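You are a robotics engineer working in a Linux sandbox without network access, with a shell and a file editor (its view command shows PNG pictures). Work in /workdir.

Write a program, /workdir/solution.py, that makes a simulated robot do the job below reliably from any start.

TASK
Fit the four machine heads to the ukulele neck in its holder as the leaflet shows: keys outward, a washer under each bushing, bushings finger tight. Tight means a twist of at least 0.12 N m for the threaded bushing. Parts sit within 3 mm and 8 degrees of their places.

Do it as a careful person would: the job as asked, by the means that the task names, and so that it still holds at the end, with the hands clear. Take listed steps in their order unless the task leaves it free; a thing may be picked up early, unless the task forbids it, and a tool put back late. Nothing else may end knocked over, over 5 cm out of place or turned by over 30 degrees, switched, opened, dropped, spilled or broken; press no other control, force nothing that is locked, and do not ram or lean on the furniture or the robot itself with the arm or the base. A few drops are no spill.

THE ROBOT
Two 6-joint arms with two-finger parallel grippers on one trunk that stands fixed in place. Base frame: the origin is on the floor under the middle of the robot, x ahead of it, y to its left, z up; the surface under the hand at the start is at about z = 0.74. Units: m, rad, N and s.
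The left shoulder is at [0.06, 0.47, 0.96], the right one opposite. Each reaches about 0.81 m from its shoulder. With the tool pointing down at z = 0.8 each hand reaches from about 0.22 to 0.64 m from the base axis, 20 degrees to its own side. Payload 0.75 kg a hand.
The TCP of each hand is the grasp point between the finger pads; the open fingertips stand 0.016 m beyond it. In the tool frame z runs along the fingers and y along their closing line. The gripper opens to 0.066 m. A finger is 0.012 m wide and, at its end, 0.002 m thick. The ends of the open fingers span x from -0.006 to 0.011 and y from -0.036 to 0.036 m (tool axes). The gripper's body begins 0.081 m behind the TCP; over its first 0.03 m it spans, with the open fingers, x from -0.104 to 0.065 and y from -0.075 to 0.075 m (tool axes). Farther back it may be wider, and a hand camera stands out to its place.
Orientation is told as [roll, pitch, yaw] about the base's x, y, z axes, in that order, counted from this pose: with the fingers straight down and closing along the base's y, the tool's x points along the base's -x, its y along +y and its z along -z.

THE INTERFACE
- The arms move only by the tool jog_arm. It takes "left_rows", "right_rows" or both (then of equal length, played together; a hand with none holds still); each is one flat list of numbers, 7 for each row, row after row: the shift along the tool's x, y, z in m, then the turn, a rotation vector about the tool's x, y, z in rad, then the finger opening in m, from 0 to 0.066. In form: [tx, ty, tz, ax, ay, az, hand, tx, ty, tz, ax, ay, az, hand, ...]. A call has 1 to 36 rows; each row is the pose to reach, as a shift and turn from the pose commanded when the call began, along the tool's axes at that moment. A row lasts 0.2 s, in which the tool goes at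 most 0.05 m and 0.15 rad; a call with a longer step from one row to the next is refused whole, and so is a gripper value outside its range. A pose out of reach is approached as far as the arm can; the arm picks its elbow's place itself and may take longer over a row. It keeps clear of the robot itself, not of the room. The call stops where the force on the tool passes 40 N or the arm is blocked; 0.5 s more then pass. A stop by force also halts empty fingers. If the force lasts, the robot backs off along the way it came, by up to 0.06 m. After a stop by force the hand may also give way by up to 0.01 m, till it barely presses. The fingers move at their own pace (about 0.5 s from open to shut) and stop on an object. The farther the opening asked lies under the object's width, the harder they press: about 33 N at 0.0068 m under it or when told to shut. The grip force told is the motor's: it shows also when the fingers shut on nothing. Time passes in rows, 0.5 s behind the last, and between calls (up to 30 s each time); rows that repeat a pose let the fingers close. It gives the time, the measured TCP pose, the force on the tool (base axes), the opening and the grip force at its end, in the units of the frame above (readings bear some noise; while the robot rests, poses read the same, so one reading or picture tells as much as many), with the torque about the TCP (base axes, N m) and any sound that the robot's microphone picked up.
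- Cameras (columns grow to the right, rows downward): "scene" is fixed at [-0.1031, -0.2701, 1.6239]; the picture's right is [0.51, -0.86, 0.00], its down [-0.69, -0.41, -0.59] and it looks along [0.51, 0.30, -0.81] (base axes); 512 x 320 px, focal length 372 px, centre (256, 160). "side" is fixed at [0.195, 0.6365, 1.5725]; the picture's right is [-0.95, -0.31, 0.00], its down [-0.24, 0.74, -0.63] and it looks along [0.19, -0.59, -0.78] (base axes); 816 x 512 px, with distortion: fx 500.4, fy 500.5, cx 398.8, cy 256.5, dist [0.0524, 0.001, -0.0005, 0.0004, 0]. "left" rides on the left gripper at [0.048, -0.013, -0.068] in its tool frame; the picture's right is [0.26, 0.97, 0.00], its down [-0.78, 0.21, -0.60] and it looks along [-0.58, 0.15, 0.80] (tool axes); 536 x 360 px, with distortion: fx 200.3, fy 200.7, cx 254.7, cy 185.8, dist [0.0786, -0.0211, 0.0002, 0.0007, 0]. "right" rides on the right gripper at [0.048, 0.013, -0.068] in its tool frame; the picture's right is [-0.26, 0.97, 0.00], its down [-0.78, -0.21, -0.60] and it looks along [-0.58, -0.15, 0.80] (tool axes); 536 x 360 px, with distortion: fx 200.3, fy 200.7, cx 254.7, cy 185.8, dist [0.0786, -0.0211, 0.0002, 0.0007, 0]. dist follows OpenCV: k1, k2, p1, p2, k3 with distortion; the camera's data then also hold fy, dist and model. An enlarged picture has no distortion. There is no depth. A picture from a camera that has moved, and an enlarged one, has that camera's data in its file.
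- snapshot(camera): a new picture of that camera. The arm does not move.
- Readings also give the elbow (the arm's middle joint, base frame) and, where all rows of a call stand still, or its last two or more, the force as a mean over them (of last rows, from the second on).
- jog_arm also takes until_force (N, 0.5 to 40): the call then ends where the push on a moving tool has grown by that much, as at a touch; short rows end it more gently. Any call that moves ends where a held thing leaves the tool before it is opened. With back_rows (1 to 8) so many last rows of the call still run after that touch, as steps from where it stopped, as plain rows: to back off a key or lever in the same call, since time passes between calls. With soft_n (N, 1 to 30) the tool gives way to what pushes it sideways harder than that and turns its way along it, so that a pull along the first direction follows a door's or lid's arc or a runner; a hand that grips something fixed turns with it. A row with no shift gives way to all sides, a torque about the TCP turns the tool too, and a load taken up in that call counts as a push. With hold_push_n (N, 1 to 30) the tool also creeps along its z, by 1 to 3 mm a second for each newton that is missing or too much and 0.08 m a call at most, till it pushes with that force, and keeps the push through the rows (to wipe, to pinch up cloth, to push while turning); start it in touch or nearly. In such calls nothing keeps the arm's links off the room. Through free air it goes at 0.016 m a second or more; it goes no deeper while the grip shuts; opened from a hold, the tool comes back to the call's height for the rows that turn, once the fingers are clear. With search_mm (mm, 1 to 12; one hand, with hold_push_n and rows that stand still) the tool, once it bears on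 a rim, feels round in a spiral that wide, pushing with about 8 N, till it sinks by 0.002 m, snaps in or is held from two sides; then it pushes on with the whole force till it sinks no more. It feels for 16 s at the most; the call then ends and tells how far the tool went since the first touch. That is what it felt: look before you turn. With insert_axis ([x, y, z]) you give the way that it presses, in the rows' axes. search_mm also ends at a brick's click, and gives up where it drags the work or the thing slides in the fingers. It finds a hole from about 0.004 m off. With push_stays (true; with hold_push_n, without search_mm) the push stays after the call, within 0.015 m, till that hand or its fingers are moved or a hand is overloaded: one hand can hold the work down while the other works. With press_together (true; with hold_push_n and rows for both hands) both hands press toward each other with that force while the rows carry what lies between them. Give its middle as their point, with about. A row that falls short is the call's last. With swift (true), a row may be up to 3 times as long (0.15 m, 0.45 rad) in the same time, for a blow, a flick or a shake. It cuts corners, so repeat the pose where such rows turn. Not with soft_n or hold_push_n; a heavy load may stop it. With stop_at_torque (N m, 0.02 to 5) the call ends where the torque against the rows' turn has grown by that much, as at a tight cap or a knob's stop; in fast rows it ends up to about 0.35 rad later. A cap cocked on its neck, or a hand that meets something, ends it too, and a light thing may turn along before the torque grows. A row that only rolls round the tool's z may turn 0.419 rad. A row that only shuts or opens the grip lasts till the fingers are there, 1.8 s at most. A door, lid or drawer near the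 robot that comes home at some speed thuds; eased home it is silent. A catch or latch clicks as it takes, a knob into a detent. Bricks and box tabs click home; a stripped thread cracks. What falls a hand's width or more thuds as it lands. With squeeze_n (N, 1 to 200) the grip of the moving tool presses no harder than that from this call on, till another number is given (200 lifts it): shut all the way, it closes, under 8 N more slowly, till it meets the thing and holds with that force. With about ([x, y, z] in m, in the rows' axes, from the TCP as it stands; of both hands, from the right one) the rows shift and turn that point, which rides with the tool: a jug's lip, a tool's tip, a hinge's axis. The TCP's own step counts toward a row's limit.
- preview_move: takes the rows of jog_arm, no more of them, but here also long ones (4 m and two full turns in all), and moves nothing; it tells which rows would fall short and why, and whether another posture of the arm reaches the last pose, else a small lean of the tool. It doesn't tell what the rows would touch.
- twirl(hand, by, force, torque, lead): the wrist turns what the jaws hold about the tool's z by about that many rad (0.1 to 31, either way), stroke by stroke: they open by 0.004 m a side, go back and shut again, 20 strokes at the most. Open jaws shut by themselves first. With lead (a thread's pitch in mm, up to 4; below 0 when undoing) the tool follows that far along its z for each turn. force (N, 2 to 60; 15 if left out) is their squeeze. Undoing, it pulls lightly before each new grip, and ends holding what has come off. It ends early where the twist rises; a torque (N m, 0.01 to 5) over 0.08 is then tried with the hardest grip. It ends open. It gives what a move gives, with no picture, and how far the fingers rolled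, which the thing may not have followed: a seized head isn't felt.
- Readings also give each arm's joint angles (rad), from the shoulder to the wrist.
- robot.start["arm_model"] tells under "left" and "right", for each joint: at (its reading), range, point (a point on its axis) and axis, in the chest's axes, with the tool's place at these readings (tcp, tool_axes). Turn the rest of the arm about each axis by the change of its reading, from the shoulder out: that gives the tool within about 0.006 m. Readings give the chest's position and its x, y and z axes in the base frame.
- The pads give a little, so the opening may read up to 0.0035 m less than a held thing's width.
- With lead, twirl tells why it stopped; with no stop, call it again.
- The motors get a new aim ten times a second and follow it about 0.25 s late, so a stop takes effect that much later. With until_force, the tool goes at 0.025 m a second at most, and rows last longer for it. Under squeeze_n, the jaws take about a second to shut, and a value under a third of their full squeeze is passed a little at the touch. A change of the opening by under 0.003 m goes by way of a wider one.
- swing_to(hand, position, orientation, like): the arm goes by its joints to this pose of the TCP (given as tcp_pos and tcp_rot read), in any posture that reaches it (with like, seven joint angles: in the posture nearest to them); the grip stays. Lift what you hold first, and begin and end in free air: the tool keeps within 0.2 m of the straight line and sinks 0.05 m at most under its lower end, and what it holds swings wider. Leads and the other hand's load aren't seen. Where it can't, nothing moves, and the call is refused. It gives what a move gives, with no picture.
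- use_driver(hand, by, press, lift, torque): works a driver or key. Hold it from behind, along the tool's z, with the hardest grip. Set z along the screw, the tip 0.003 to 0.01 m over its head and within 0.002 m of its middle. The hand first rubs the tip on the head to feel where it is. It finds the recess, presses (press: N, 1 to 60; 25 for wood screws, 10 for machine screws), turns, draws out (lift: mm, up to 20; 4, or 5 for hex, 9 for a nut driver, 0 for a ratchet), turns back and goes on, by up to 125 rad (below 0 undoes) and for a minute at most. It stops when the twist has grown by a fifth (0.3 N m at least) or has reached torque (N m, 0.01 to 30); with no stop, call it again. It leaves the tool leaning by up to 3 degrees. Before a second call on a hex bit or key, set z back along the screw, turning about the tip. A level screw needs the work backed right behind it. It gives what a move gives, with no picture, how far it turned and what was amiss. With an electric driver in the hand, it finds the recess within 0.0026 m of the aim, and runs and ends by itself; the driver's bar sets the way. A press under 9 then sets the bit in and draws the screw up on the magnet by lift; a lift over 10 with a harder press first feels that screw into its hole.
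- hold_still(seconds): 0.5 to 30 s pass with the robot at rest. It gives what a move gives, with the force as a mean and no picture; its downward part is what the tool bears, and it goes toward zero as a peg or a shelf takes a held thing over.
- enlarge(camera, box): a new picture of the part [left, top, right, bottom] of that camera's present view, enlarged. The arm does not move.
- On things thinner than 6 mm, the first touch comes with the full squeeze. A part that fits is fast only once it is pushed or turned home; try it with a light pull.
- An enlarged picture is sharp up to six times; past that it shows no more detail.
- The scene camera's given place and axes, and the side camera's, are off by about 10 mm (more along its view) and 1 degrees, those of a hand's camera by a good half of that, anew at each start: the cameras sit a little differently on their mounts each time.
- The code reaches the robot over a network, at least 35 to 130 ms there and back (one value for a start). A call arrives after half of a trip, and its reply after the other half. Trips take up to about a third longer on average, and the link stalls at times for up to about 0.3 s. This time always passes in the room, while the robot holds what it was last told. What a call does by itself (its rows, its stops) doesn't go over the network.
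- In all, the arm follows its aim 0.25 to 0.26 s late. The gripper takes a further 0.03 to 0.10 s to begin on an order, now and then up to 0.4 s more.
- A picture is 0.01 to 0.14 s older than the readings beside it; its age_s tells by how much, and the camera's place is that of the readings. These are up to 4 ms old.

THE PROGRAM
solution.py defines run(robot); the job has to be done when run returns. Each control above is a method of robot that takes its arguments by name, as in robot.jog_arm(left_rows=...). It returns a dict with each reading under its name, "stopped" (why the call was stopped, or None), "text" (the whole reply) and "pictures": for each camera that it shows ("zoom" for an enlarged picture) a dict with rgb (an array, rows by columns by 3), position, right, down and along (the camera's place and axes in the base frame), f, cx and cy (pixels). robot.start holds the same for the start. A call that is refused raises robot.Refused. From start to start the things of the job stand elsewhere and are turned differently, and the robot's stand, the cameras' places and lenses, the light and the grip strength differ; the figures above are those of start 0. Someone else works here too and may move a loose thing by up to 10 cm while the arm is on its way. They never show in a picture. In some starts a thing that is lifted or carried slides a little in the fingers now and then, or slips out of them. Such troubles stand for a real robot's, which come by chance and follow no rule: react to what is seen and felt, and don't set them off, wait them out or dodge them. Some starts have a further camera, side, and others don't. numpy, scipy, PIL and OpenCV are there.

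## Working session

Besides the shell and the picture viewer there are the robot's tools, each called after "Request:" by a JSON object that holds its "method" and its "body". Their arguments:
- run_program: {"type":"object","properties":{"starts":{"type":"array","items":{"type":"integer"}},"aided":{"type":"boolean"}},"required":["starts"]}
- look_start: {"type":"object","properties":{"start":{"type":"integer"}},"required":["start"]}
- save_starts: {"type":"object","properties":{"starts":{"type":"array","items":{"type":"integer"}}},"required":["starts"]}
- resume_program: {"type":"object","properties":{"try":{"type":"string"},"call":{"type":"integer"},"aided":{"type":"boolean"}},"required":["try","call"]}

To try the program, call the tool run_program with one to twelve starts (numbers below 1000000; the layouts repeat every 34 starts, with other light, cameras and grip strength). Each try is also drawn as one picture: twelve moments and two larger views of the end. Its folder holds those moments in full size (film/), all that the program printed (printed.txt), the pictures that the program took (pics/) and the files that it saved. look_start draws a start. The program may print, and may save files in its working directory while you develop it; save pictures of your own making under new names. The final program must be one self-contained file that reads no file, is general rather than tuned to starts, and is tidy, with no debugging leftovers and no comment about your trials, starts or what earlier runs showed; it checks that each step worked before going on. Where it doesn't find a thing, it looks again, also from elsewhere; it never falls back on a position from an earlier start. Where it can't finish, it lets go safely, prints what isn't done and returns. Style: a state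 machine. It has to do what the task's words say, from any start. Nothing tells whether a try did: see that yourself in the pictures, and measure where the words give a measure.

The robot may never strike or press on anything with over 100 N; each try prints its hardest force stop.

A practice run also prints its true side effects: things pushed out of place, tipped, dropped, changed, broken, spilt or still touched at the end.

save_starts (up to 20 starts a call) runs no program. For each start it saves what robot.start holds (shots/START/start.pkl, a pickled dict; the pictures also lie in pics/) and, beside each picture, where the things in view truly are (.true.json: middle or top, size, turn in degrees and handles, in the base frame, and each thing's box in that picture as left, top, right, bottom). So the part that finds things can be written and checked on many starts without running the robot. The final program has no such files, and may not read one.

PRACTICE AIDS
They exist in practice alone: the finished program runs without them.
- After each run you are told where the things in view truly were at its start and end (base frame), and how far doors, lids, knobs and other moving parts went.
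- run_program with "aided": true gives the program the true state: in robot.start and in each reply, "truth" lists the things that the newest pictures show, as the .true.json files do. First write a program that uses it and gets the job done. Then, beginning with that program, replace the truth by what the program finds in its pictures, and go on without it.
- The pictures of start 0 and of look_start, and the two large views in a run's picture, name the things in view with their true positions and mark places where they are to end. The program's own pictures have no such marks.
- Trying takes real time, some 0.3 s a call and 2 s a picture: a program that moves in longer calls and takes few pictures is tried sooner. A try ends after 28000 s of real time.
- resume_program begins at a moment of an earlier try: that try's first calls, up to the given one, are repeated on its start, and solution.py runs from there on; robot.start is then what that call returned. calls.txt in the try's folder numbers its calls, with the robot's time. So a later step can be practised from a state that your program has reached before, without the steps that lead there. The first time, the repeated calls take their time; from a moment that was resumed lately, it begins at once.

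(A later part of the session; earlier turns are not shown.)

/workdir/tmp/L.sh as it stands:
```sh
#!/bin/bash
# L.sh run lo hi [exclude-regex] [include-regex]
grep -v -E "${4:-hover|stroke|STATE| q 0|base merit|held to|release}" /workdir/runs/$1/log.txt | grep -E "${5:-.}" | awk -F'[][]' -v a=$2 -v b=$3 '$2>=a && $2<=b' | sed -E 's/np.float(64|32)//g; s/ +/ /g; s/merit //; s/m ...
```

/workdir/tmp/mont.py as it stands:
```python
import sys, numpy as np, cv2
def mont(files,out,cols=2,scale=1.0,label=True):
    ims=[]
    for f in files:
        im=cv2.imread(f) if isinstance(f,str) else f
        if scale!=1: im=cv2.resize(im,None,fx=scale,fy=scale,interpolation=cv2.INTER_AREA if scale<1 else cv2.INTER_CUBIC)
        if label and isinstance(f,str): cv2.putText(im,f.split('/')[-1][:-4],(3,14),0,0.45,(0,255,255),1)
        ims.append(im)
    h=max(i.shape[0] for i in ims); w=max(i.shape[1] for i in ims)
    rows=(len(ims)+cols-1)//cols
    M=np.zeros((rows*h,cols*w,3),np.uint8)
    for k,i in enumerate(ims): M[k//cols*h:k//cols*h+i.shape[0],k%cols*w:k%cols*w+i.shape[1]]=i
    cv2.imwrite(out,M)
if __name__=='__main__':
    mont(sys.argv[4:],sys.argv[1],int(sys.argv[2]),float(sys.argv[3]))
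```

View /workdir/tmp/m.png

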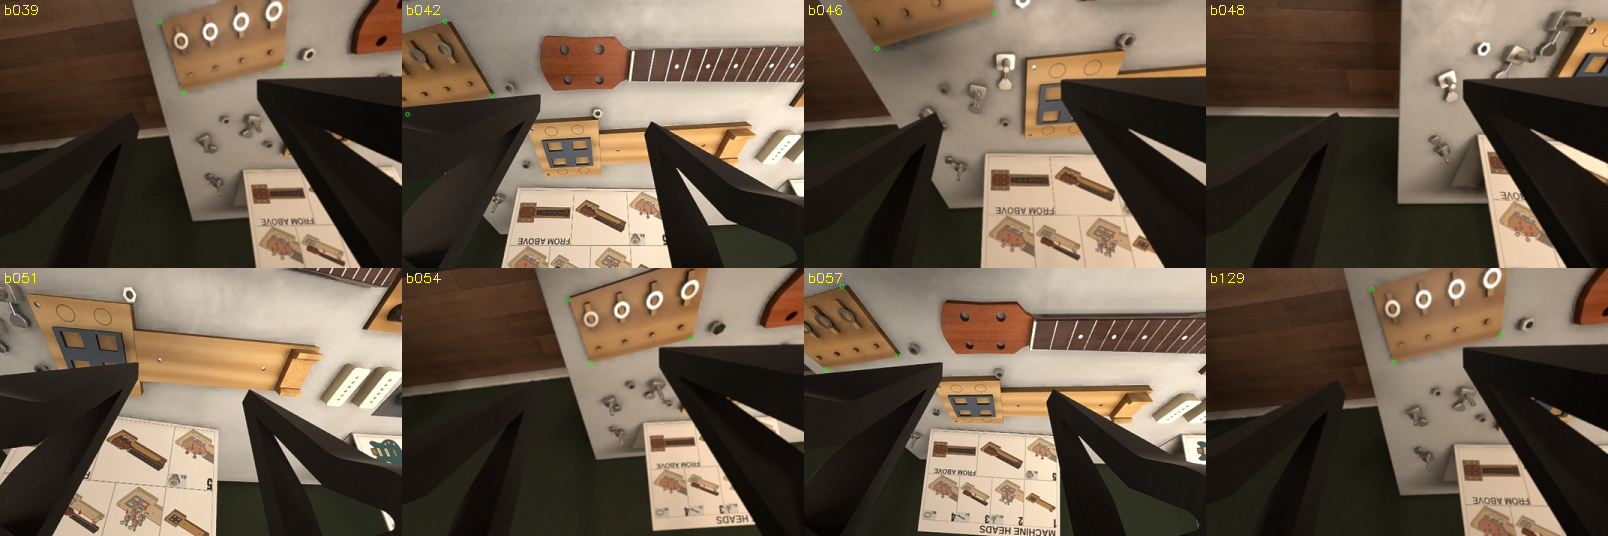

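```bash
cd /workdir && echo == 102; grep -E "PLAN machine|SUNK machine|SETBACK|inhand machine|\] gap|\] base" runs/036_start102/log.txt | grep -v "held to" | sed -E 's/ +/ /g; s/machine //; s/merit //' | cut -c1-130 | awk -F'[][]' '$2<620' | head -90
```

```text
== 102
[84] PLAN head right post 0 cost 1.4 from [ 549.8 -105.19 764.78] lean 0 tilt 20 to [476.37 -7.92 757.88] lean 0
[89] SETBACK the head is no longer there
[94] base 0.92 len 1.16 [-0.26 0.01 0.39] mm [ 0.02 0.18 -0.01] deg
[95] base 0.78 len 1.60 [-0.29 -0.01 0.33] mm [0.03 0.18 0.02] deg
[96] base 0.78 len 1.60 [-0.31 -0.07 0.3 ] mm [0.01 0.16 0.02] deg
[97] base 0.77 len 1.54 [-0.42 -0.11 0.35] mm [-0.02 0.21 0.02] deg
[154] PLAN head right post 0 cost 2.0 from [ 480.23 -184.87 764.94] lean 0 tilt 20 to [476.37 -7.92 757.88] lean 0
[164] gap 0.0086 [ 0.66 -0.38 -0.56] mm [-0.02 0.14 0.06] deg
[166] inhand head 0.52 0.0086 [ 0.59 -0.44 -0.28] mm [-0.43 -1.09 0.05] deg
[169] inhand head 0.51 0.0086 [-0.43 0.07 0.23] mm [ 0.33 0.1 -0.44] deg
[170] base 0.70 len 1.04 [-0.27 0.52 0.34] mm [-0.04 0.11 0.02] deg
[185] SUNK head right 0 0 tilt 20 [-0.55 -0.34 8.14] [1.09 2.56 6.07] BLOCKED
[189] SUNK head right 0 1 tilt 19 [-0. -0.05 9.26] [0.55 0.66 5.46] BLOCKED
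[204] SUNK head right 0 2 tilt 20 [-0.27 -0.91 8.08] [2.77 1.32 6.33] BLOCKED
[207] inhand head 0.52 0.0086 [-0.08 0.14 -0.09] mm [0.1 0.41 0.62] deg
[208] base 0.71 len 1.06 [-0.44 0.22 0.18] mm [-0.05 0.14 0.1 ] deg
[215] SUNK head right 0 3 tilt 20 [0.13 0.32 8.81] [1.43 1.94 6.39] BLOCKED
[231] SUNK head right 0 4 tilt 20 [-0.98 -0.52 8.94] [1.33 1.27 6.21] BLOCKED
[237] SUNK head right 0 5 tilt 20 [ 0.49 -0.16 7.62] [2.82 0.75 6.01] BLOCKED
[240] inhand head 0.51 0.0086 [0.22 0.18 0.14] mm [ 0.41 -0.57 0.41] deg
[241] base 0.69 len 0.98 [-0.22 0.61 0.01] mm [ 0.07 0.17 -0.05] deg
[249] SUNK head right 0 6 tilt 19 [0.29 0.76 9.94] [1.99 2.33 6.53] BLOCKED
[263] SUNK head right 0 7 tilt 20 [-0.47 -1.06 10. ] [1.74 0.83 6.57] BLOCKED
[278] SUNK head right 0 8 tilt 19 [0.38 0.42 7.96] [2.2 1.33 6.45] BLOCKED
[281] inhand head 0.53 0.0086 [-0.2 0.01 0.02] mm [0.14 0.19 0.43] deg
[282] base 0.68 len 1.03 [0.03 0.44 0.2 ] mm [-0.05 0.11 0.08] deg
[288] SUNK head right 0 9 tilt 19 [-0.56 0.2 9.27] [0.33 3.4 6.19] BLOCKED
[294] SUNK head right 0 10 tilt 19 [-0.02 -0.83 9. ] [2.04 0.07 5.09] BLOCKED
[302] SUNK head right 0 11 tilt 20 [0.38 0.36 9.56] [2.14 2.27 5.15] BLOCKED
[303] SETBACK the head doesn't go in
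[305] inhand head 0.53 0.0086 [0.7 0.24 0.75] mm [ 0.33 -0.87 4.33] deg
[308] inhand head 0.55 0.0086 [-0.22 0.12 0.05] mm [ 0.16 0.36 -0.29] deg
[309] base 0.79 len 0.81 [-0.36 0.23 0.79] mm [-0.1 -0.01 -0.11] deg
[313] SUNK head right 0 0 tilt 18 [-0.1 0.3 8.12] [-0.14 -0.45 2.54] in
[316] base 0.72 len 1.05 [-0.09 0.33 0.28] mm [ 0.03 0.04 -0.12] deg
[316] PLAN head left post 1 cost 1.8 from [381.35 256.28 764.89] lean 0 tilt 20 to [430.37 -7.61 757.88] lean 0
[325] gap 0.0086 [-0.05 0.18 0.13] mm [ 0.26 0.2 -0.3 ] deg
[327] inhand head 0.47 0.0086 [-0.17 -0.23 0.11] mm [-0.37 -0.13 0.05] deg
[330] inhand head 0.43 0.0086 [-0.46 0.9 -1.69] mm [-0.48 -2.75 -0. ] deg
[331] base 0.81 len 0.59 [0.14 0.21 0.99] mm [ 0.05 0.04 -0. ] deg
[345] SUNK head left 1 0 tilt 23 [0.08 0.1 8.26] [0.58 0.13 2.95] BLOCKED
[352] SUNK head left 1 1 tilt 23 [-0.25 0.18 9.43] [0.65 0.06 1.33] in
[355] base 0.84 len 0.78 [-0.15 0.14 0.42] mm [ 0.14 0.08 -0.08] deg
[355] PLAN head right post 2 cost 4.1 from [ 621.35 -171.95 764.92] lean 0 tilt 30 to [476.73 46.08 757.88] lean 0
[363] gap 0.0086 [ 0. 0.63 -0.6 ] mm [ 0.2 0.01 -0.38] deg
[365] inhand head 0.19 0.0086 [ -8.34 -16. -3.44] mm [-29.05 15.77 1.25] deg
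[365] SETBACK the head isn't seen in the fingers
[367] inhand head 0.20 0.0086 [-0.47 -1.64 -3. ] mm [-16.12 10.71 -2.45] deg
[375] base 0.87 len 0.94 [-0.29 0.01 0.48] mm [-0. 0.16 -0.06] deg
[376] base 0.75 len 1.36 [-0.37 -0.03 0.36] mm [-0.02 0.19 -0.03] deg
[377] base 0.77 len 1.21 [-0.37 -0.08 0.35] mm [-0.03 0.15 -0.04] deg
[378] base 0.73 len 1.25 [-0.44 -0.12 0.39] mm [-0.08 0.21 -0.04] deg
[436] PLAN head right post 2 cost 4.9 from [ 623.78 -168.21 764.66] lean 0 tilt 30 to [476.73 46.08 757.88] lean 0
[444] gap 0.0086 [-0.9 0.35 0.17] mm [-0.23 0.38 0.05] deg
[446] inhand head 0.48 0.0086 [0.48 0.31 0.51] mm [-0.7 0.25 -0.82] deg
[449] inhand head 0.53 0.0086 [ 0.03 -0.03 -0.04] mm [ 0.11 -0.01 0.61] deg
[450] base 0.85 len 0.41 [-0.48 0.74 0.38] mm [0.08 0.45 0.1 ] deg
[465] SUNK head right 2 0 tilt 30 [ 0.14 -0.35 9.3 ] [0.78 0.64 3.81] BLOCKED
[482] SUNK head right 2 1 tilt 30 [-0.42 -0.63 8.79] [0.56 0.47 2.18] in
[485] base 0.70 len 0.54 [-0.25 0.35 0.83] mm [ 0.03 -0.43 -0.38] deg
[485] PLAN head right post 3 cost 5.5 from [ 463.66 -116.03 764.58] lean 0 tilt 20 to [430.73 46.39 757.88] lean 0
[498] gap 0.0086 [ 0.17 -1.58 -3.31] mm [-0.48 -0.18 0.21] deg
[500] inhand head 0.51 0.0086 [-0.54 0.06 0.15] mm [-0.15 0.99 -0.31] deg
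[504] inhand head 0.52 0.0086 [ 0.13 0.01 -0.74] mm [ 0.22 -1.52 0.96] deg
[505] base 0.73 len 0.52 [0.24 0.42 0.04] mm [ 0.28 -0.6 -0.2 ] deg
[521] SUNK head right 3 0 tilt 21 [ 0.55 -0.59 8.59] [0.98 0.57 5.19] BLOCKED
[535] SUNK head right 3 1 tilt 20 [0.34 0.17 8.63] [-0.14 -0.57 0.73] in
[538] base 0.73 len 0.64 [ 0.05 -0.3 -0.51] mm [-0.04 0.25 0.09] deg
[542] base 0.79 len 0.68 [-0.47 0.02 0.2 ] mm [-0.02 0.17 0. ] deg
[543] base 0.69 len 1.05 [-0.58 -0.06 0.19] mm [-0.08 0.22 -0. ] deg
[544] base 0.68 len 1.08 [-0.62 -0.09 0.15] mm [-0.07 0.15 0.02] deg
[545] base 0.66 len 1.04 [-0.73 -0.15 0.16] mm [-0.14 0.21 0.02] deg
[552] gap 0.0454 [-0.6 -0.04 -0.45] mm [-0.18 -0.5 -0.55] deg
[596] gap 0.0198 [ 0.54 -0.16 0.36] mm [-0.32 -0.05 -0.02] deg
[602] base 0.61 len 0.37 [-0.08 0.47 0.33] mm [ 0.07 0.16 -0.03] deg
[614] base 0.54 len 0.30 [0.51 0.66 0.42] mm [-0.24 -0.18 0.11] deg
```

```bash
cd /workdir && d=runs/036_start102; W=150 tmp/L.sh 036_start102 355 365; python3 tmp/mont.py tmp/m.png 3 1.0 $d/v166_inhand.jpg $d/v281_inhand.jpg $d/v305_inhand.jpg $d/v282_base.jpg $(ls $d/v35[6-9]_examine.jpg $d/v360_examine.jpg 2>/dev/null | tail -1) $d/v365_inhand.jpg
```

```text
[355] fitted head 1 0.56 [-0.72 0.08 0.48] lean 0.6 yaw 1.1
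[355] PLAN head right post 2 cost 4.1 from [621.35 -171.95 764.92] lean 0 tilt 30 to [476.73 46.08 757.88] lean 0
[359] examine head 0.58 len 396 lean 0 [621.35 -171.95 764.92] [0.17 0.66 -0.32] mm [-0. 0.11 -0.73] deg 
[363] gap 0.0086 [0. 0.63 -0.6] mm [0.2 0.01 -0.38] deg
[365] inhand head 0.19 0.0086 [-8.34 -16. -3.44] mm [-29.05 15.77 1.25] deg
[365] SETBACK the head isn't seen in the fingers
```

View /workdir/tmp/m.png

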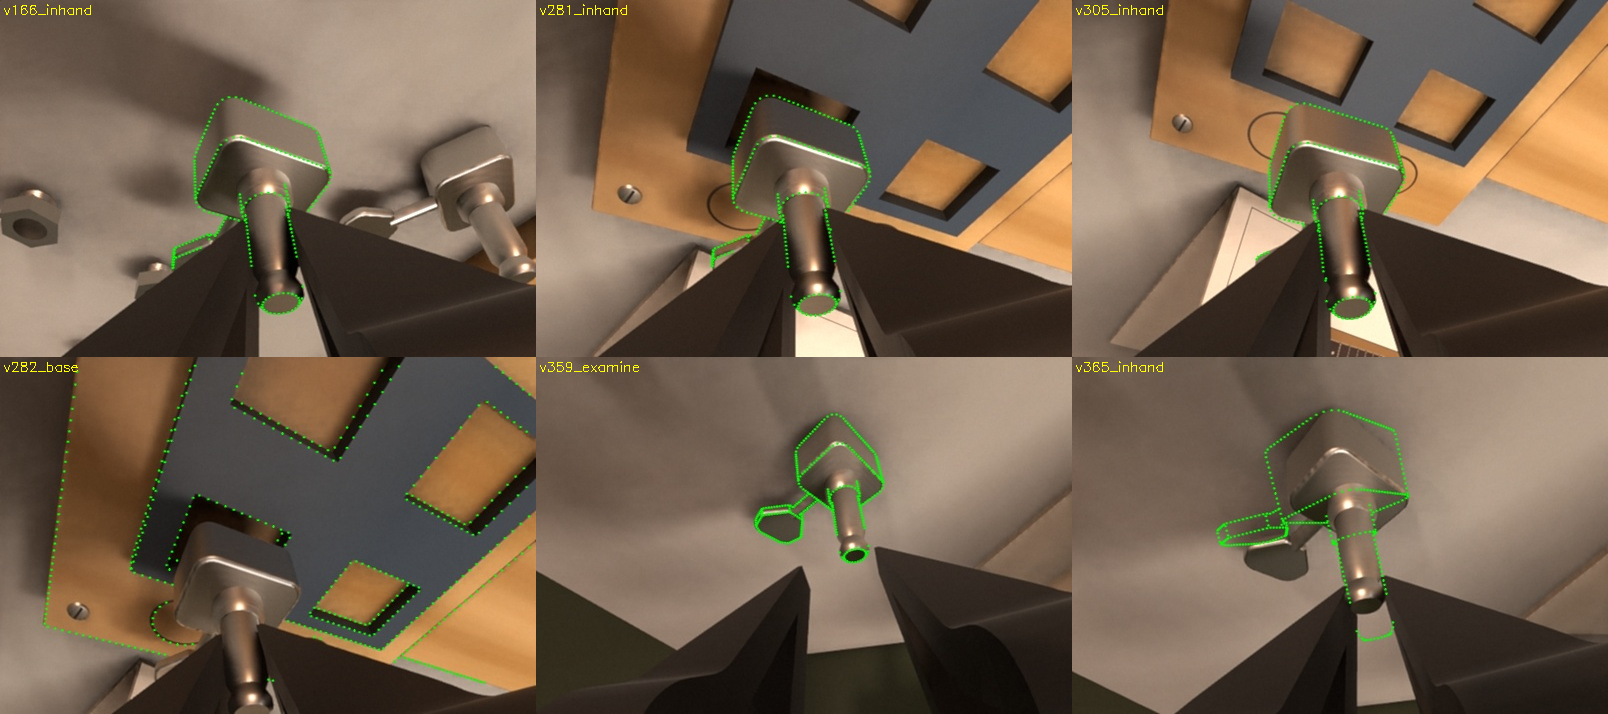

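```bash
cd /workdir && ls && ls src && wc src/* && cat build.py && cat tmp/ed.py
```

```text
build.py
dev
pics
runs
shots
solution.py
src
src_ctx10
src_ctx4
src_ctx5
src_ctx7
src_ctx8
start0
tmp
p1_geometry.py
p2_shapes.py
p2b_things.py
p3_vision.py
p4_arm.py
p5_bench.py
p6_parts.py
p7_bench.py
p8_job.py
   103    339   2470 src/p1_geometry.py
   119    683   5741 src/p2_shapes.py
    85    622   4668 src/p2b_things.py
   220   1457  11975 src/p3_vision.py
   312   1890  15162 src/p4_arm.py
   162    964   8140 src/p5_bench.py
   192   1350  10162 src/p6_parts.py
   300   2114  18032 src/p7_bench.py
   570   3698  30773 src/p8_job.py
  2063  13117 107123 total
"""build.py [final | dev | tail.py]: joins src/p*.py; dev and a tail add the recorder; final strips the #dev lines"""
import glob, sys
body=''.join(open(f).read().rstrip('\n')+'\n\n\n' for f in sorted(glob.glob('/workdir/src/p*.py'))).rstrip('\n')+'\n'
open('/workdir/dev/lib.py','w').write(body)
if len(sys.argv)>1:
    if sys.argv[1]=='final':
        body=''.join(l for l in body.splitlines(True) if not l.rstrip().endswith('#dev'))
    else:
        tail='' if sys.argv[1]=='dev' else open(sys.argv[1]).read()
        body='import os\nos.environ["OMP_NUM_THREADS"]=os.environ["OPENBLAS_NUM_THREADS"]="1"\n'+body+'\n\n'+open('/workdir/dev/rec.py').read()+'\n\n'+tail+'\n\nrun=recorded(run)\n'
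    open('/workdir/solution.py','w').write(body)
    import runpy; runpy.run_path('/workdir/solution.py')
def sub(f,a,b):
    import glob
    f=glob.glob('/workdir/src/'+f+'*')[0] if not f.endswith('.py') else '/workdir/src/'+f
    s=open(f).read(); assert s.count(a)==1,(f,a,s.count(a)); open(f,'w').write(s.replace(a,b))
```

```bash
cd /workdir && cat src/p8*
```

```text
# ---------------------------------------------------------------------------------------------
# Handling: what one hand does with one part
# ---------------------------------------------------------------------------------------------

# For turning a bushing: the squeeze, the opening between strokes, and the opening that shows
# that the hexagon has stood still and forced the fingers apart, which takes over 0.2 N m.
SQUEEZE, LOOSE, FORCED = 20, 28 * MM, 17.5 * MM


def spanner(point, yaw, tilt):
    """The tool pose that grips the hexagon of a bushing at that point, just clear of the washer."""
    return pose(point) @ grasp((0, 0, BARREL + 1 + 4 * np.cos(tilt) + 5 * abs(np.sin(tilt))), yaw, tilt, 4)


class Hands(Bench):
    def seat(self, kind, post):
        """The pose of a part that is fitted right."""
        if kind is NECKS:
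            return self.holder @ pose(Z * kind.seat)
        return self.holder @ level((*POSTS[post] * MM, kind.seat), np.sign(POSTS[post][1]) * np.pi / 2)

    def assembly(self, *without):
        return [part.body for part in self.parts if part.post is not None and part not in without]

    # Looking

    def check_hold(self, arm, steady=False):
        """Measures how the part sits in the fingers. If it has to be steady, it must not have turned."""
        kind, tool, load = arm.part.kind, arm.tool, arm.load
        if kind.flats and arm.gap < kind.width + 0.5 * MM:
            flat = max((load[:3, :3] @ flat for flat in kind.flats), key=tool[:3, 1].dot)
            load = turned(load, swing(flat, tool[:3, 1]), carry(tool, PAD))
        view = arm.look(carry(load, kind.shape.middle + (kind.shape.corners - kind.shape.middle) * 1.5))
        slides = sorted(itertools.product((0, -4, 4), (0, 4, 8, -4), (0, -15, 15, -35, 35)), key=lambda s: norm(s * np.array([4, 4, 1])))
        guesses = (shifted(turned(load, turn(tool[:3, 1] * angle * DEG * (1 if kind.small else 0.15)), carry(tool, PAD)),
                           tool[:3, :3] @ [x, 0, z] * MM) for x, z, angle in slides)
        spread = [2 * MM, 1 * MM, 1.5 * MM, 1 * DEG, 4 * DEG, 3 * DEG]
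        reaches = [2.5, 2, 1.5, 1, 0.7, 0.5, 0.5] if kind.small else [5, 4, 3, 2, 1.5, 1, 1]
        fit = best_fit(view, kind.shape, guesses, 0.5, spread, reaches, tool[:3, :3])
        log('inhand', kind.name, 'merit %.2f' % fit.merit, arm.gap, fmt(inverse(arm.load) @ fit.pose)); snap('inhand', view, (kind.shape, fit.pose))  #dev
        if fit.merit < 0.36:
            raise Setback(f"the {kind.name} isn't seen in the fingers")
        change, arm.held = norm(six(inverse(arm.load) @ fit.pose)[3:]), inverse(tool) @ fit.pose
        if steady and change > 6 * DEG:
            raise Setback(f"the {kind.name} has turned in the fingers")

    def look_past(self, arm, points):
        """A view of some points, in which the part in the hand counts as standing in the way."""
        view = arm.look(points)
        view.blockers += [(arm.part.kind.shape.solids, arm.load)] if arm.part else []
        return view

    def sight_seat(self, arm, kind, post):
        """Where the camera sees a part's seat to be, and a close view of it."""
        seat, reaches = self.seat(kind, post), [3, 2, 1.5, 1, 0.7, 0.5, 0.5]
        if arm.part:
            self.check_hold(arm, steady=True)
        view = self.look_past(arm, carry(seat, around(0.045)))
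        neck, head = self.fitted(NECKS), self.fitted(HEADS, post)
        shape, M = (HOLDER, self.holder) if kind is HEADS else (NECK, neck.pose)
        held = view.blockers[:]
        view.blockers += self.assembly(neck) + [(HEAD.solids, seat)] * (kind is HEADS and not arm.part)
        fit = Fit([view], shape, M, [1.5 * MM] * 3 + [0.4 * DEG] * 3, [4] + reaches)
        log('base', 'merit %.2f len %.2f' % (fit.merit, fit.length), fmt(inverse(M) @ fit.pose)); snap('base', view, (shape, fit.pose))  #dev
        seat, seen = (carry(fit.pose @ inverse(M), seat[:3, 3]), True) if fit.merit > 0.3 else (seat[:3, 3], False)
        if kind is HEADS:
            view.blockers = held + self.assembly(head) + [(HOLDER.solids[:1], fit.pose)]
        else:
            view = self.look_past(arm, seat + np.vstack([around(0.014), around(0.007) + Z * kind.entry]))
            guess = pose(seat + Z * (kind.entry - POST * MM))
            top = Fit([view], POST_TOP, guess, [1 * MM, 1 * MM, 0.1 * MM] + [0.1 * DEG] * 3, [3, 2.5, 2, 1.5, 1, 0.7, 0.5, 0.4])
            log('post', 'merit %.2f len %.3f' % (top.merit, top.length), (top.pose - guess)[:3, 3] * 1000); snap('post', view, (POST_TOP, top.pose))  #dev
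            if top.merit > (0.3 if seen else 0.55):
                seat, seen = seat + (top.pose - guess)[:3, 3], True
            view.blockers.append(([prism(ring(4.95), 36, POST)], top.pose))
        if not seen:
            raise Setback(f"the {kind.name}'s place isn't seen")
        return seat, view

    def sight_fitted(self, arm, part, post):
        """Looks for a part at a post. Returns its pose and its offset from its seat, or None."""
        kind = part.kind
        seat, view = self.sight_seat(arm, kind, post)
        yaw = heading((part.pose if kind is BUSHINGS else self.seat(kind, post))[:, 0])
        heights = np.clip(part.pose[2, 3] - self.seat(kind, post)[2, 3], 0, 7 * MM), 0, 3 * MM, 6 * MM
        guesses = (level(seat + Z * height, yaw + spin * DEG) for height in heights
                   for spin in ((0, 20, -20) if kind is BUSHINGS else (0,)))
        fit = best_fit(view, kind.shape, guesses, 0.58, [1 * MM] * 2 + [3 * MM, 2 * DEG, 2 * DEG, 10 * DEG],
                       [3, 2.5, 2, 1.5, 1, 0.7, 0.5])
        offset = fit.pose[:3, 3] - seat
        log('fitted', kind.name, post, 'merit %.2f' % fit.merit, offset * 1000, 'lean %.1f yaw %.1f' % (lean(fit.pose) / DEG, wrap(heading(fit.pose[:, 0]) - yaw) / DEG)); snap('fitted', view, (kind.shape, fit.pose))  #dev
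        return (fit.pose, offset) if fit.merit > kind.least * 0.9 else None

    def judge(self, arm, part, post):
        """Looks whether a part sits right at a post, and notes it. Tells if it is seen there at all."""
        kind, seen = part.kind, self.sight_fitted(arm, part, post)
        if seen:
            M, offset = seen
            sits = norm(offset[:2]) < 2.5 * MM and offset[2] < (8.5 if kind is BUSHINGS else 2.2) * MM and lean(M) < 5 * DEG
            part.pose, part.post = pose(self.seat(kind, post)[:3, 3] + offset, M[:3, :3]), post if sits else None
            part.tight = part.tight and sits and offset[2] < 1.5 * MM
        return bool(seen)

    # Picking up and putting down

    def lookout(self, arm, part, goal):
        """The tool pose, a little short of a grasp and not much tilted, from which the camera sees the whole part."""
        steep = max(0.0, np.arcsin(-goal[2, 0]) - 32 * DEG)
        tool = goal @ turned(np.eye(4), turn(Y * steep), -Z * arm.chain.hand)
        tool[2, 3] = goal[2, 3] + 0.04
        room = self.terrain().hand_room(tool, arm.opening) if steep else np.inf
        return arm.within_reach(shifted(tool, Z * max(0.0, 0.015 - room)))

    def pick_up(self, arm, part, grip, opening):
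        kind = part.kind
        self.use(arm)
        arm.grip(opening, squeeze_n=200)
        for _ in range(3):
            expected = part.pose @ grip
            self.travel(arm, self.lookout(arm, part, expected), blind=norm(arm.tool[:3, 3] - part.middle) > 0.12)
            if not (self.examine(arm, part) or self.second_look(part, [arm])):
                self.parts.remove(part)
                raise Setback(f"the {kind.name} is no longer there")
            goal, terrain = part.pose @ grip, self.terrain(part)
            planned, needed = effort(arm, np.array([expected, goal]), (opening, kind.width), terrain, 11 * MM)
            if np.isinf(needed) or needed > min(planned, 20) + 3.5:
                raise Setback(f"the {kind.name} doesn't lie as it seemed to")
            if norm((goal - expected)[:3, 3]) < 5 * MM:
                break
        if norm((arm.tool - goal)[:2, 3]) > 0.012:
            self.travel(arm, shifted(goal, Z * 0.04))
        # Where the fingertips have next to no room, they feel for the ground.
        above = 2.5 * MM * (kind is WASHERS and terrain.hand_room(goal, kind.width, terrain.heights) < 1.5 * MM)
        arm.move(shifted(goal, Z * 0.02), shifted(goal, Z * above), pace=0.008)
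        arm.hover(carry(goal, PAD), PAD, 0.7 * MM, above, 1.0 * MM, 8)
        if above:
            arm.sink(PAD, 5 * MM)
        arm.grip(0.0)
        log('gap', arm.gap, fmt(inverse(goal) @ arm.tool))  #dev
        if not -3.5 * MM < arm.gap - kind.width < 2.5 * MM:
            arm.grip(opening)
            self.parts.remove(part)
            raise Setback(f"the fingers missed the {kind.name}")
        arm.part, arm.held, arm.picked_at = part, inverse(arm.tool) @ part.pose, goal
        arm.held[1, 3] -= carry(arm.held, carry(grip, PAD))[1]
        arm.lift(0.02)
        self.check_hold(arm)

    def bring(self, arm, goal, height, pace=0.008, **options):
        """Moves the held part in a straight line to some height over a pose."""
        arm.move(shifted(goal, Z * height) @ inverse(arm.held), pace=pace, **options)

    def carry_over(self, arm, goal, height):
        self.use(arm)
        self.travel(arm, shifted(goal, Z * height) @ inverse(arm.held))

    def let_go(self, arm):
        part = arm.part
        part.pose, arm.part = arm.load, None
        arm.grip(part.kind.opening)
        arm.lift(0.025, 0.008)
        return part

    def put_down(self, arm, goal):
        kind = arm.part.kind
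        self.carry_over(arm, goal, 0.03)
        self.bring(arm, goal, 0.012)
        self.check_hold(arm, steady=True)
        if kind is WASHERS:
            board, view = self.loose(BOARDS)[0], self.look_past(arm, carry(goal, around(0.07)))
            view.blockers += self.blockers(arm.part)
            fit = Fit([view], BOARD, board.pose, [2 * MM] * 2 + [1 * MM, 0.004, 0.004, 0.02], [4, 3, 2, 1.5, 1, 0.7, 0.7])
            log('board', 'merit %.2f' % fit.merit, fmt(inverse(board.pose) @ fit.pose)); snap('board', view, (BOARD, fit.pose))  #dev
            if fit.merit > 0.3:
                goal = pose((fit.pose @ inverse(board.pose) @ goal)[:3, 3], goal[:3, :3])
        self.bring(arm, goal, 2.5 * MM, 0.005)
        arm.hover(goal[:3, 3], arm.held[:3, 3], 0.8 * MM, 2 * MM, 1 * MM, 8)
        arm.sink(arm.held[:3, 3], 3.5 * MM)
        log('down', fmt(inverse(goal) @ arm.load))  #dev
        self.let_go(arm).pose = goal

    def put_back(self, arm):
        """Lets go, low over the place that it came from, of a part whose pose in the fingers isn't known."""
        if arm.gap > 1 * MM:
            self.travel(arm, shifted(arm.picked_at, Z * 0.04))
            arm.move(shifted(arm.picked_at, Z * 0.006), pace=0.005, learn=0)
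        self.parts.remove(self.let_go(arm))

    # Fitting

    def enter(self, arm, goal, post):
        """Brings the held part past the entry of its place; returns its seat as seen."""
        kind = arm.part.kind
        self.carry_over(arm, goal, kind.entry + 0.025)
        for attempt in range(12):
            if attempt % 3 == 0:
                self.bring(arm, goal, kind.entry + (8 if kind is HEADS else 16) * MM)
                seat = pose(self.sight_seat(arm, kind, post)[0], goal[:3, :3])
            aim = shifted(seat, (attempt > 1) * 0.6 * MM * np.array([np.cos(2.4 * attempt), np.sin(2.4 * attempt), 0]))
            self.bring(arm, aim, kind.entry + 3 * MM, 0.005)
            arm.hover(aim[:3, 3] + Z * kind.entry, arm.held[:3, 3], 0.35 * MM, 2.5 * MM)
            before = (arm.load - seat)[:3, 3] * 1000; J = arm.levers(arm.held[:3, 3]); before[:2] -= J[:2, 1] / J[2, 1] * (before[2] - kind.entry * 1000)  #dev
            arm.sink(arm.held[:3, 3], 10 * MM)
            log('SUNK', kind.name, arm.side, post, attempt, 'tilt %.0f' % (np.arccos(-arm.tool[2, 2]) / DEG), before, (arm.load - seat)[:3, 3] * 1000, 'in' if arm.load[2, 3] - seat[2, 3] < kind.entry - 3.2 * MM else 'BLOCKED')  #dev
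            if arm.load[2, 3] - seat[2, 3] < kind.entry - 3.2 * MM:
                return seat
            arm.lift(0.011, 0.004)
        raise Setback(f"the {kind.name} doesn't go in")

    def fit_part(self, arm, goal, post):
        kind = arm.part.kind
        seat = self.enter(arm, goal, post)
        if kind is WASHERS:
            # It is let go well centred, for the bushing to pass through, with the fingertips just clear.
            height = 2 * MM - carry(inverse(arm.held), hand_points(round(kind.width, 3))[0])[:, 2].min()
            self.bring(arm, seat, height, 0.005)
            arm.hover(seat[:3, 3] + Z * height, arm.held[:3, 3], 0.8 * MM)
            seat[:3, 3] = self.sight_seat(arm, kind, post)[0]
            arm.hover(seat[:3, 3] + Z * height, arm.held[:3, 3], 0.3 * MM, height=1.2 * MM)
        elif kind is BUSHINGS:
            self.bring(arm, seat, 4.5 * MM, 0.003, learn=0)
        log('release', (arm.load - seat)[:3, 3] * 1000)  #dev
        part = self.let_go(arm)
        part.pose = shifted(self.seat(kind, post), Z * 6 * MM * (kind is BUSHINGS))
        part.pose[:3, :3] = goal[:3, :3]
        self.parts.remove(part)
        if self.judge(arm, part, post):
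            self.parts.append(part)
        if part.post is None:
            raise Setback(f"the {kind.name} doesn't sit right")

    def sight_neck(self, watcher, arm, guess):
        """The neck's pose, as the other hand's camera sees it over the holder."""
        view = watcher.look(np.vstack([carry(guess, NECK.solids[0].corners), carry(self.holder, HOLDER.solids[1].corners)]))
        view.blockers.append((hand_solids(arm.gap) + PALM, arm.tool))
        neck = Fit([view], NECK, guess, [3 * MM] * 3 + [1 * DEG] * 3, [6, 5, 4, 3, 2, 1.5, 1, 0.7, 0.7])
        view.blockers += [(NECK.solids, neck.pose)] + self.assembly(self.fitted(NECKS))
        holder = Fit([view], HOLDER, self.holder, [1.5 * MM] * 3 + [0.3 * DEG] * 3, [3, 2, 1.5, 1, 0.7, 0.7])
        seen = self.holder @ inverse(holder.pose) @ neck.pose
        log('neck %.2f holder %.2f' % (neck.merit, holder.merit), 'off', fmt(inverse(self.seat(NECKS, 0)) @ seen), 'from guess', fmt(inverse(guess) @ seen)); snap('neck', view, (NECK, neck.pose), (HOLDER, holder.pose))  #dev
        if min(neck.merit, holder.merit) < 0.3:
            raise Setback("the neck isn't seen over the holder")
        return seen

    def fit_neck(self, arm, goal):
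        watcher, entry = self.arms[1 - self.arms.index(arm)], NECKS.entry
        self.carry_over(arm, goal, entry + 0.025)
        self.bring(arm, goal, entry + 0.01)
        self.check_hold(arm)
        point = goal[:3, 3] + Z * 0.02
        tools = self.vantages(watcher, point, (0.2, 0.24), (14,), range(-40, 41, 10), range(0, 50, 5))
        tools = tools[(tools[:, :3, 3] - point) @ goal[:3, 0] > 0.04]
        if not len(tools):
            raise Setback("the other hand can't watch the neck")
        self.out.add(watcher)
        watcher.grip(WIDE)
< truncated lines 257-271 >
...se), (12 * MM, True)):
            if lower(height, hover) > 5 * MM and height < entry:
                raise Setback("the neck catches on the posts")
        for _ in range(4):
            lower(11 * MM, True)
            arm.hover(goal[:3, 3] + Z * 7.5 * MM, arm.held[:3, 3], 0.5 * MM, 3 * MM)
            arm.sink(arm.held[:3, 3], 12 * MM)
            if height_seen() < 4.5 * MM:
                break
        else:
            raise Setback("the neck catches on the heads")
        part = self.let_go(arm)
        part.pose = self.sight_neck(watcher, arm, goal)
        if norm((part.pose - goal)[:3, 3]) > 2.8 * MM or lean(part.pose) > 2 * DEG:
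            raise Setback("the neck doesn't sit right")
        part.pose, part.post = level((*part.pose[:2, 3], goal[2, 3]), heading(part.pose[:, 0])), 0

    # Screwing

    def room_to_turn(self, part):
        """The arm, the middle yaw and the tilt with which strokes of a sixth of a turn are easiest."""
        tilts, yaws = np.arange(-10, 56, 5) * DEG, np.arange(0, 360, 10) * DEG
        tools = np.array([[spanner(self.seat(BUSHINGS, part.post)[:3, 3], yaw, tilt) for yaw in yaws] for tilt in tilts])
        terrain = self.terrain(*(other for other in self.parts if other.kind.small and other.post == part.post))
        costs = np.array([effort(arm, tools, (LOOSE, BUSHINGS.width), terrain, 3 * MM) for arm in self.arms])
        costs = sum(np.roll(costs if abs(k) < 4 else np.minimum(costs, 20), k, axis=2) for k in range(-4, 5))
        if np.isinf(costs.min()):
            raise Setback("no hand has room to turn the bushing")
        arm, tilt, yaw = np.unravel_index(costs.argmin(), costs.shape)
        log('SPANNER', part.post, self.arms[arm].side, 'tilt', tilts[tilt] / DEG, 'yaw', yaws[yaw] / DEG, 'cost %.1f' % (costs.min() / 9))  #dev
        return self.arms[arm], yaws[yaw], tilts[tilt]

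    def screw_down(self, part):
        """Turns a bushing, stroke by stroke, until it stands still on its seat and forces the fingers apart."""
        arm, middle, tilt = self.room_to_turn(part)
        point, yaw, heights, forced = part.pose[:3, 3], middle, [], False

        def swing_round(to, opening, **options):
            nonlocal yaw
            yaws = np.linspace(yaw, to, int(abs(to - yaw) / (6.1 * DEG)) + 2)[1:]
            joints = arm.path([spanner(point, y, tilt) for y in yaws], 0.04)
            joints = [arm.command - arm.lead] * 2 * (opening != arm.opening) + joints + joints[-1:]
            arm.drive(joints, [opening] * len(joints), **options)
            yaw = to

        self.use(arm)
        arm.grip(LOOSE)
        self.travel(arm, shifted(spanner(point, yaw, tilt), Z * 0.03))
        while True:
            seen = self.sight_fitted(arm, part, part.post)
            if not seen:
                raise Setback("the bushing isn't seen on its post")
            point, height = seen[0][:3, 3], seen[1][2]
            part.pose = level(self.seat(BUSHINGS, part.post)[:3, 3] + Z * height, heading(seen[0][:, 0]))
            if forced and height < 1.3 * MM:
                break
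            if len(heights) > 2 and heights[-3] - height < 0.8 * MM:
                raise Setback("the bushing doesn't go down")
            start = middle + 35 * DEG - (middle + 35 * DEG - heading(part.pose[:, 0])) % (60 * DEG)
            if not heights:
                arm.move(spanner(point, yaw, tilt), pace=0.008)
            heights, forced = heights + [height], False
            for _ in range(7):
                swing_round(start, LOOSE)
                arm.hover(carry(spanner(point, yaw, tilt), PAD), PAD, 1.2 * MM, height=0.9 * MM, tries=6)
                for end in (middle, middle - 30 * DEG):
                    if end < yaw:
                        swing_round(end, 0.0, learn=0, squeeze_n=SQUEEZE)
                        log('  stroke', 'gap %.1f' % (arm.gap * 1000), 'torque', _rec.last[arm.side + '_torque'][2], (carry(arm.tool, PAD) - carry(spanner(point, yaw, tilt), PAD)) * 1000, _rec.last.get('sound', '')) #dev
                        forced = arm.gap > FORCED
                    if forced:
                        break
                if forced:
                    break
                part.pose = turned(part.pose, turn(Z * (yaw - start)), part.pose[:3, 3])
                point, start = point - Z * (start - yaw) / (2 * np.pi) * MM, middle + 30 * DEG
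            swing_round(middle, LOOSE)
        part.tight = True
        arm.lift(0.03)


# ---------------------------------------------------------------------------------------------
# The job, as a state machine
# ---------------------------------------------------------------------------------------------

State = enum.Enum("State", "CALIBRATE SURVEY CHOOSE PICK PLACE TIGHTEN INSPECT RECOVER GIVE_UP FINISH")
# So many setbacks and regrasps may follow one another without a part getting fitted.
PATIENCE = 12
PATIENCE = 7  #dev


class Job(Hands):
    """Each state is a method that returns the next state."""

    def __init__(self, robot):
        super().__init__(robot)
        self.calibrated, self.move, self.inspected = False, None, HEADS
        self.tries, self.setbacks, self.best = 0, 0, 0

    def slack_bushings(self):
        return [part for part in self.parts if part.kind is BUSHINGS and part.post is not None and not part.tight]

    def stage(self):
        """The kind of part whose turn it is."""
        return next((kind for kind in FITTINGS if self.open_posts(kind)), None)

    def next_move(self, kind):
        """The best move that keeps all margins or, if there is none, that cuts into them."""
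        return self.plan(kind, 0.0) or self.plan(kind, 6 * MM)

    def plan(self, kind, slack):
        """The best move toward the open post that is hardest to get at."""
        planner, options = Planner(self.arms, kind, self.setbacks, slack), []
        every = {part: planner.start(part, self.terrain(part)) for part in self.in_hand() or self.loose(kind)}
        for post in self.open_posts(kind):
            yaws = np.arange(0, 360 if kind in (WASHERS, BUSHINGS) else 1, 10) * DEG
            goals = [self.seat(kind, post) @ level((0, 0, 0), yaw) for yaw in yaws]
            terrain = self.terrain(*self.loose(NECKS)) if kind is NECKS else self.terrain(self.fitted(HEADS, post))
            raised = shifted(np.array(goals), Z * 6 * MM * (kind in (WASHERS, BUSHINGS)))
            options.append((2 * planner.efforts(raised, terrain), goals, post))
        stops = between = None
        for final, goals, post in sorted(options, key=lambda option: -option[0][..., :-1].min()):
            # A part that lies askew at a post has to be taken off before any other goes there.
            askew = [part for part in self.loose(kind) if kind.small and part not in self.in_hand()
                     and norm((part.pose - goals[0])[:2, 3]) < 0.015]
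            starts = {part: start for part, start in every.items() if not askew or part in askew}
            if not starts:
                continue
            move = planner.best(starts, goals, post, final + (0 if kind is self.stage() else np.inf))
            if move.cost > final.min() + 7:
                if stops is None:
                    steepest = max(lean(planner.holding.load if planner.holding else part.pose) for part in every)
                    stops = self.stops(kind, steepest + 50 * DEG)
                    between = planner.efforts(stops, self.terrain()) if stops else None
                if stops:
                    move = min(move, planner.detour(starts, stops, between, final), key=lambda move: move.cost)
            if np.isfinite(move.cost):
                return move
        return None

    def stranded(self):
        """The loose parts that no hand could grip once the heads and the neck are in the way."""
        if self.fitted(NECKS):
            return []
        parts, fitted = [], []
        for loose, fixed in ((HEADS, HEADS), (BUSHINGS, NECKS)):
            fitted += [(fixed.shape.solids, self.seat(fixed, post)) for post in range(fixed.count)]
            terrain = self.terrain(*(part for part in self.parts if part.kind is not BOARDS), more=fitted)
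            planner = Planner(self.arms, loose)
            parts += [part for part in self.loose(loose) if np.isinf(planner.start(part, terrain).min())]
        return parts

    def keen_move(self, parts):
        """The best grasp of one of some parts that are hard to get at, with the fingers just wide enough."""
        moves = []
        for part, arm in itertools.product(parts, self.arms):
            kind, (grips, costs) = part.kind, part.kind.keen_grasps
            costs = costs + effort(arm, part.pose @ grips, (kind.narrow, kind.width), self.terrain(part), 8 * MM)
            costs += 0.1 * self.setbacks * np.random.default_rng(self.setbacks).random(len(costs))
            moves.append(Move(costs.min(), part, arm, grips[costs.argmin()], kind.narrow))
        return min((move for move in moves if np.isfinite(move.cost)), key=lambda move: move.cost, default=None)

    def do_calibrate(self):
        self.calibrate()
        self.calibrated = True
        return State.SURVEY

    def do_survey(self):
        self.survey()
        return State.CHOOSE

    def do_choose(self):
        kind = self.stage()
        if self.slack_bushings():
            return State.TIGHTEN
        if kind is not self.inspected and kind is not WASHERS:
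            return State.INSPECT
        if kind is None:
            return State.FINISH
        if not self.loose(kind):
            raise Setback(f"no {kind.name} was found")
        if self.in_hand():
            self.move = self.next_move(self.in_hand()[0].kind)
        else:
            self.move = self.keen_move(self.stranded()) or self.next_move(kind) or self.keen_move(self.loose(kind))
        if self.move is None:
            for arm in self.arms:
                if arm.part:
                    self.put_back(arm)
            self.parts = [part for part in self.parts if part not in self.loose(kind)]
            raise Setback(f"no {kind.name} can be taken to its place")
        m = self.move; log('PLAN', m.part.kind.name, m.arm.side, 'post', m.post, 'cost %.1f' % m.cost, 'held' if m.arm.part else 'from %s lean %.0f tilt %.0f' % (m.part.middle * 1000, lean(m.part.pose) / DEG, np.arccos(-(m.part.pose @ m.grip)[2, 2]) / DEG), 'KEEN' if m.goal is None else 'to %s lean %.0f' % (m.goal[:3, 3] * 1000, lean(m.goal) / DEG))  #dev
        return State.PLACE if self.in_hand() else State.PICK

    def do_pick(self):
        self.pick_up(self.move.arm, self.move.part, self.move.grip, self.move.opening)
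        return State.CHOOSE

    def do_place(self):
        _, part, arm, _, _, goal, post = self.move
        if post is None:
            self.tries += 1
            self.put_down(arm, goal)
        elif part.kind is NECKS:
            self.fit_neck(arm, goal)
        else:
            self.fit_part(arm, goal, post)
        return State.CHOOSE

    def do_tighten(self):
        self.screw_down(self.slack_bushings()[0])
        return State.CHOOSE

    def do_inspect(self):
        """Looks at what is uppermost at each post, and whether a lost part has landed there."""
        doubts = []
        for post in range(4):
            for kind in (BUSHINGS, WASHERS) if self.fitted(NECKS) else (HEADS,):
                part = self.fitted(kind, post)
                if part or kind is self.stage() and self.missing([kind]):
                    doubts.append((part or Part(kind, self.seat(kind, post)), post))
                if part:
                    break
        arm = self.arms[0]
        self.use(arm)
        arm.grip(WIDE)
        point = self.holder[:3, 3] + Z * 0.04
        tools = self.vantages(arm, point, (0.17,), (18,), range(-90, 91, 15), range(5, 41, 5))
        for tool in varied(arm, tools, 3):
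            self.travel(arm, tool, blind=True)
            for part, post in doubts[:]:
                known = part in self.parts
                if self.judge(arm, part, post) and (part.post is not None or not known):
                    doubts.remove((part, post))
                    self.parts += [part] * (not known)
            if not any(part in self.parts for part, _ in doubts):
                break
        self.parts = [part for part in self.parts if (part, part.post) not in doubts]
        self.inspected = self.stage()
        return State.SURVEY if self.inspected and self.missing([self.inspected]) else State.CHOOSE

    def do_recover(self):
        """Takes the hands out of the work, and finds out what they hold."""
        for arm in self.arms:
            if arm not in self.out:
                continue
            if not arm.part and arm.opening < 0.02:
                arm.grip(min(arm.gap + 0.012, WIDE))
            if not arm.part or arm.gap > 1 * MM:
                arm.lift(np.clip(0.86 - arm.tool[2, 3], 0.005, 0.045), 0.008)
            if arm.part:
                try:
                    self.check_hold(arm)
                except Setback:
                    self.put_back(arm)
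        if not self.calibrated:
            return State.CALIBRATE
        if self.in_hand():
            return State.CHOOSE
        if self.missing([BOARDS]):
            return State.SURVEY
        return State.INSPECT if self.missing([self.stage() or BUSHINGS]) or self.slack_bushings() else State.CHOOSE

    def do_give_up(self):
        for arm in self.arms:
            if arm.part:
                self.put_back(arm)
        return State.FINISH

    def do_finish(self):
        for arm in self.arms:
            if not arm.part and arm.opening < 0.02:
                arm.grip(LOOSE)
            self.park(arm)

    def run(self):
        state = State.CALIBRATE
        for _ in range(1000):
            log('STATE', state.name, 'time', _rec.time, 'cpu %.0f' % time.process_time())  #dev
            try:
                state = getattr(self, "do_" + state.name.lower())()
            except Setback as setback:
                print(f"{state.name.capitalize()}: {setback}.")
                log('SETBACK', setback)  #dev
                self.tries, self.setbacks = self.tries + 1, self.setbacks + 1
                state = {State.GIVE_UP: State.FINISH, State.FINISH: None}.get(state, State.RECOVER)
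            done = sum((part.post is not None) + part.tight for part in self.parts)
            if done > self.best:
                self.best, self.tries = done, 0
            if state is None:
                break
            if self.tries > PATIENCE and state is not State.FINISH:
                state = State.GIVE_UP
        left = [f"{kind.name}: {len(self.open_posts(kind))} not fitted" for kind in FITTINGS if self.open_posts(kind)]
        left += [f"bushing: {len(self.slack_bushings())} not tight"] * bool(self.slack_bushings())
        print("Not done - " + "; ".join(left) + "." if left else "Done: all parts are fitted and the bushings are tight.")


def run(robot):
    Job(robot).run()
```

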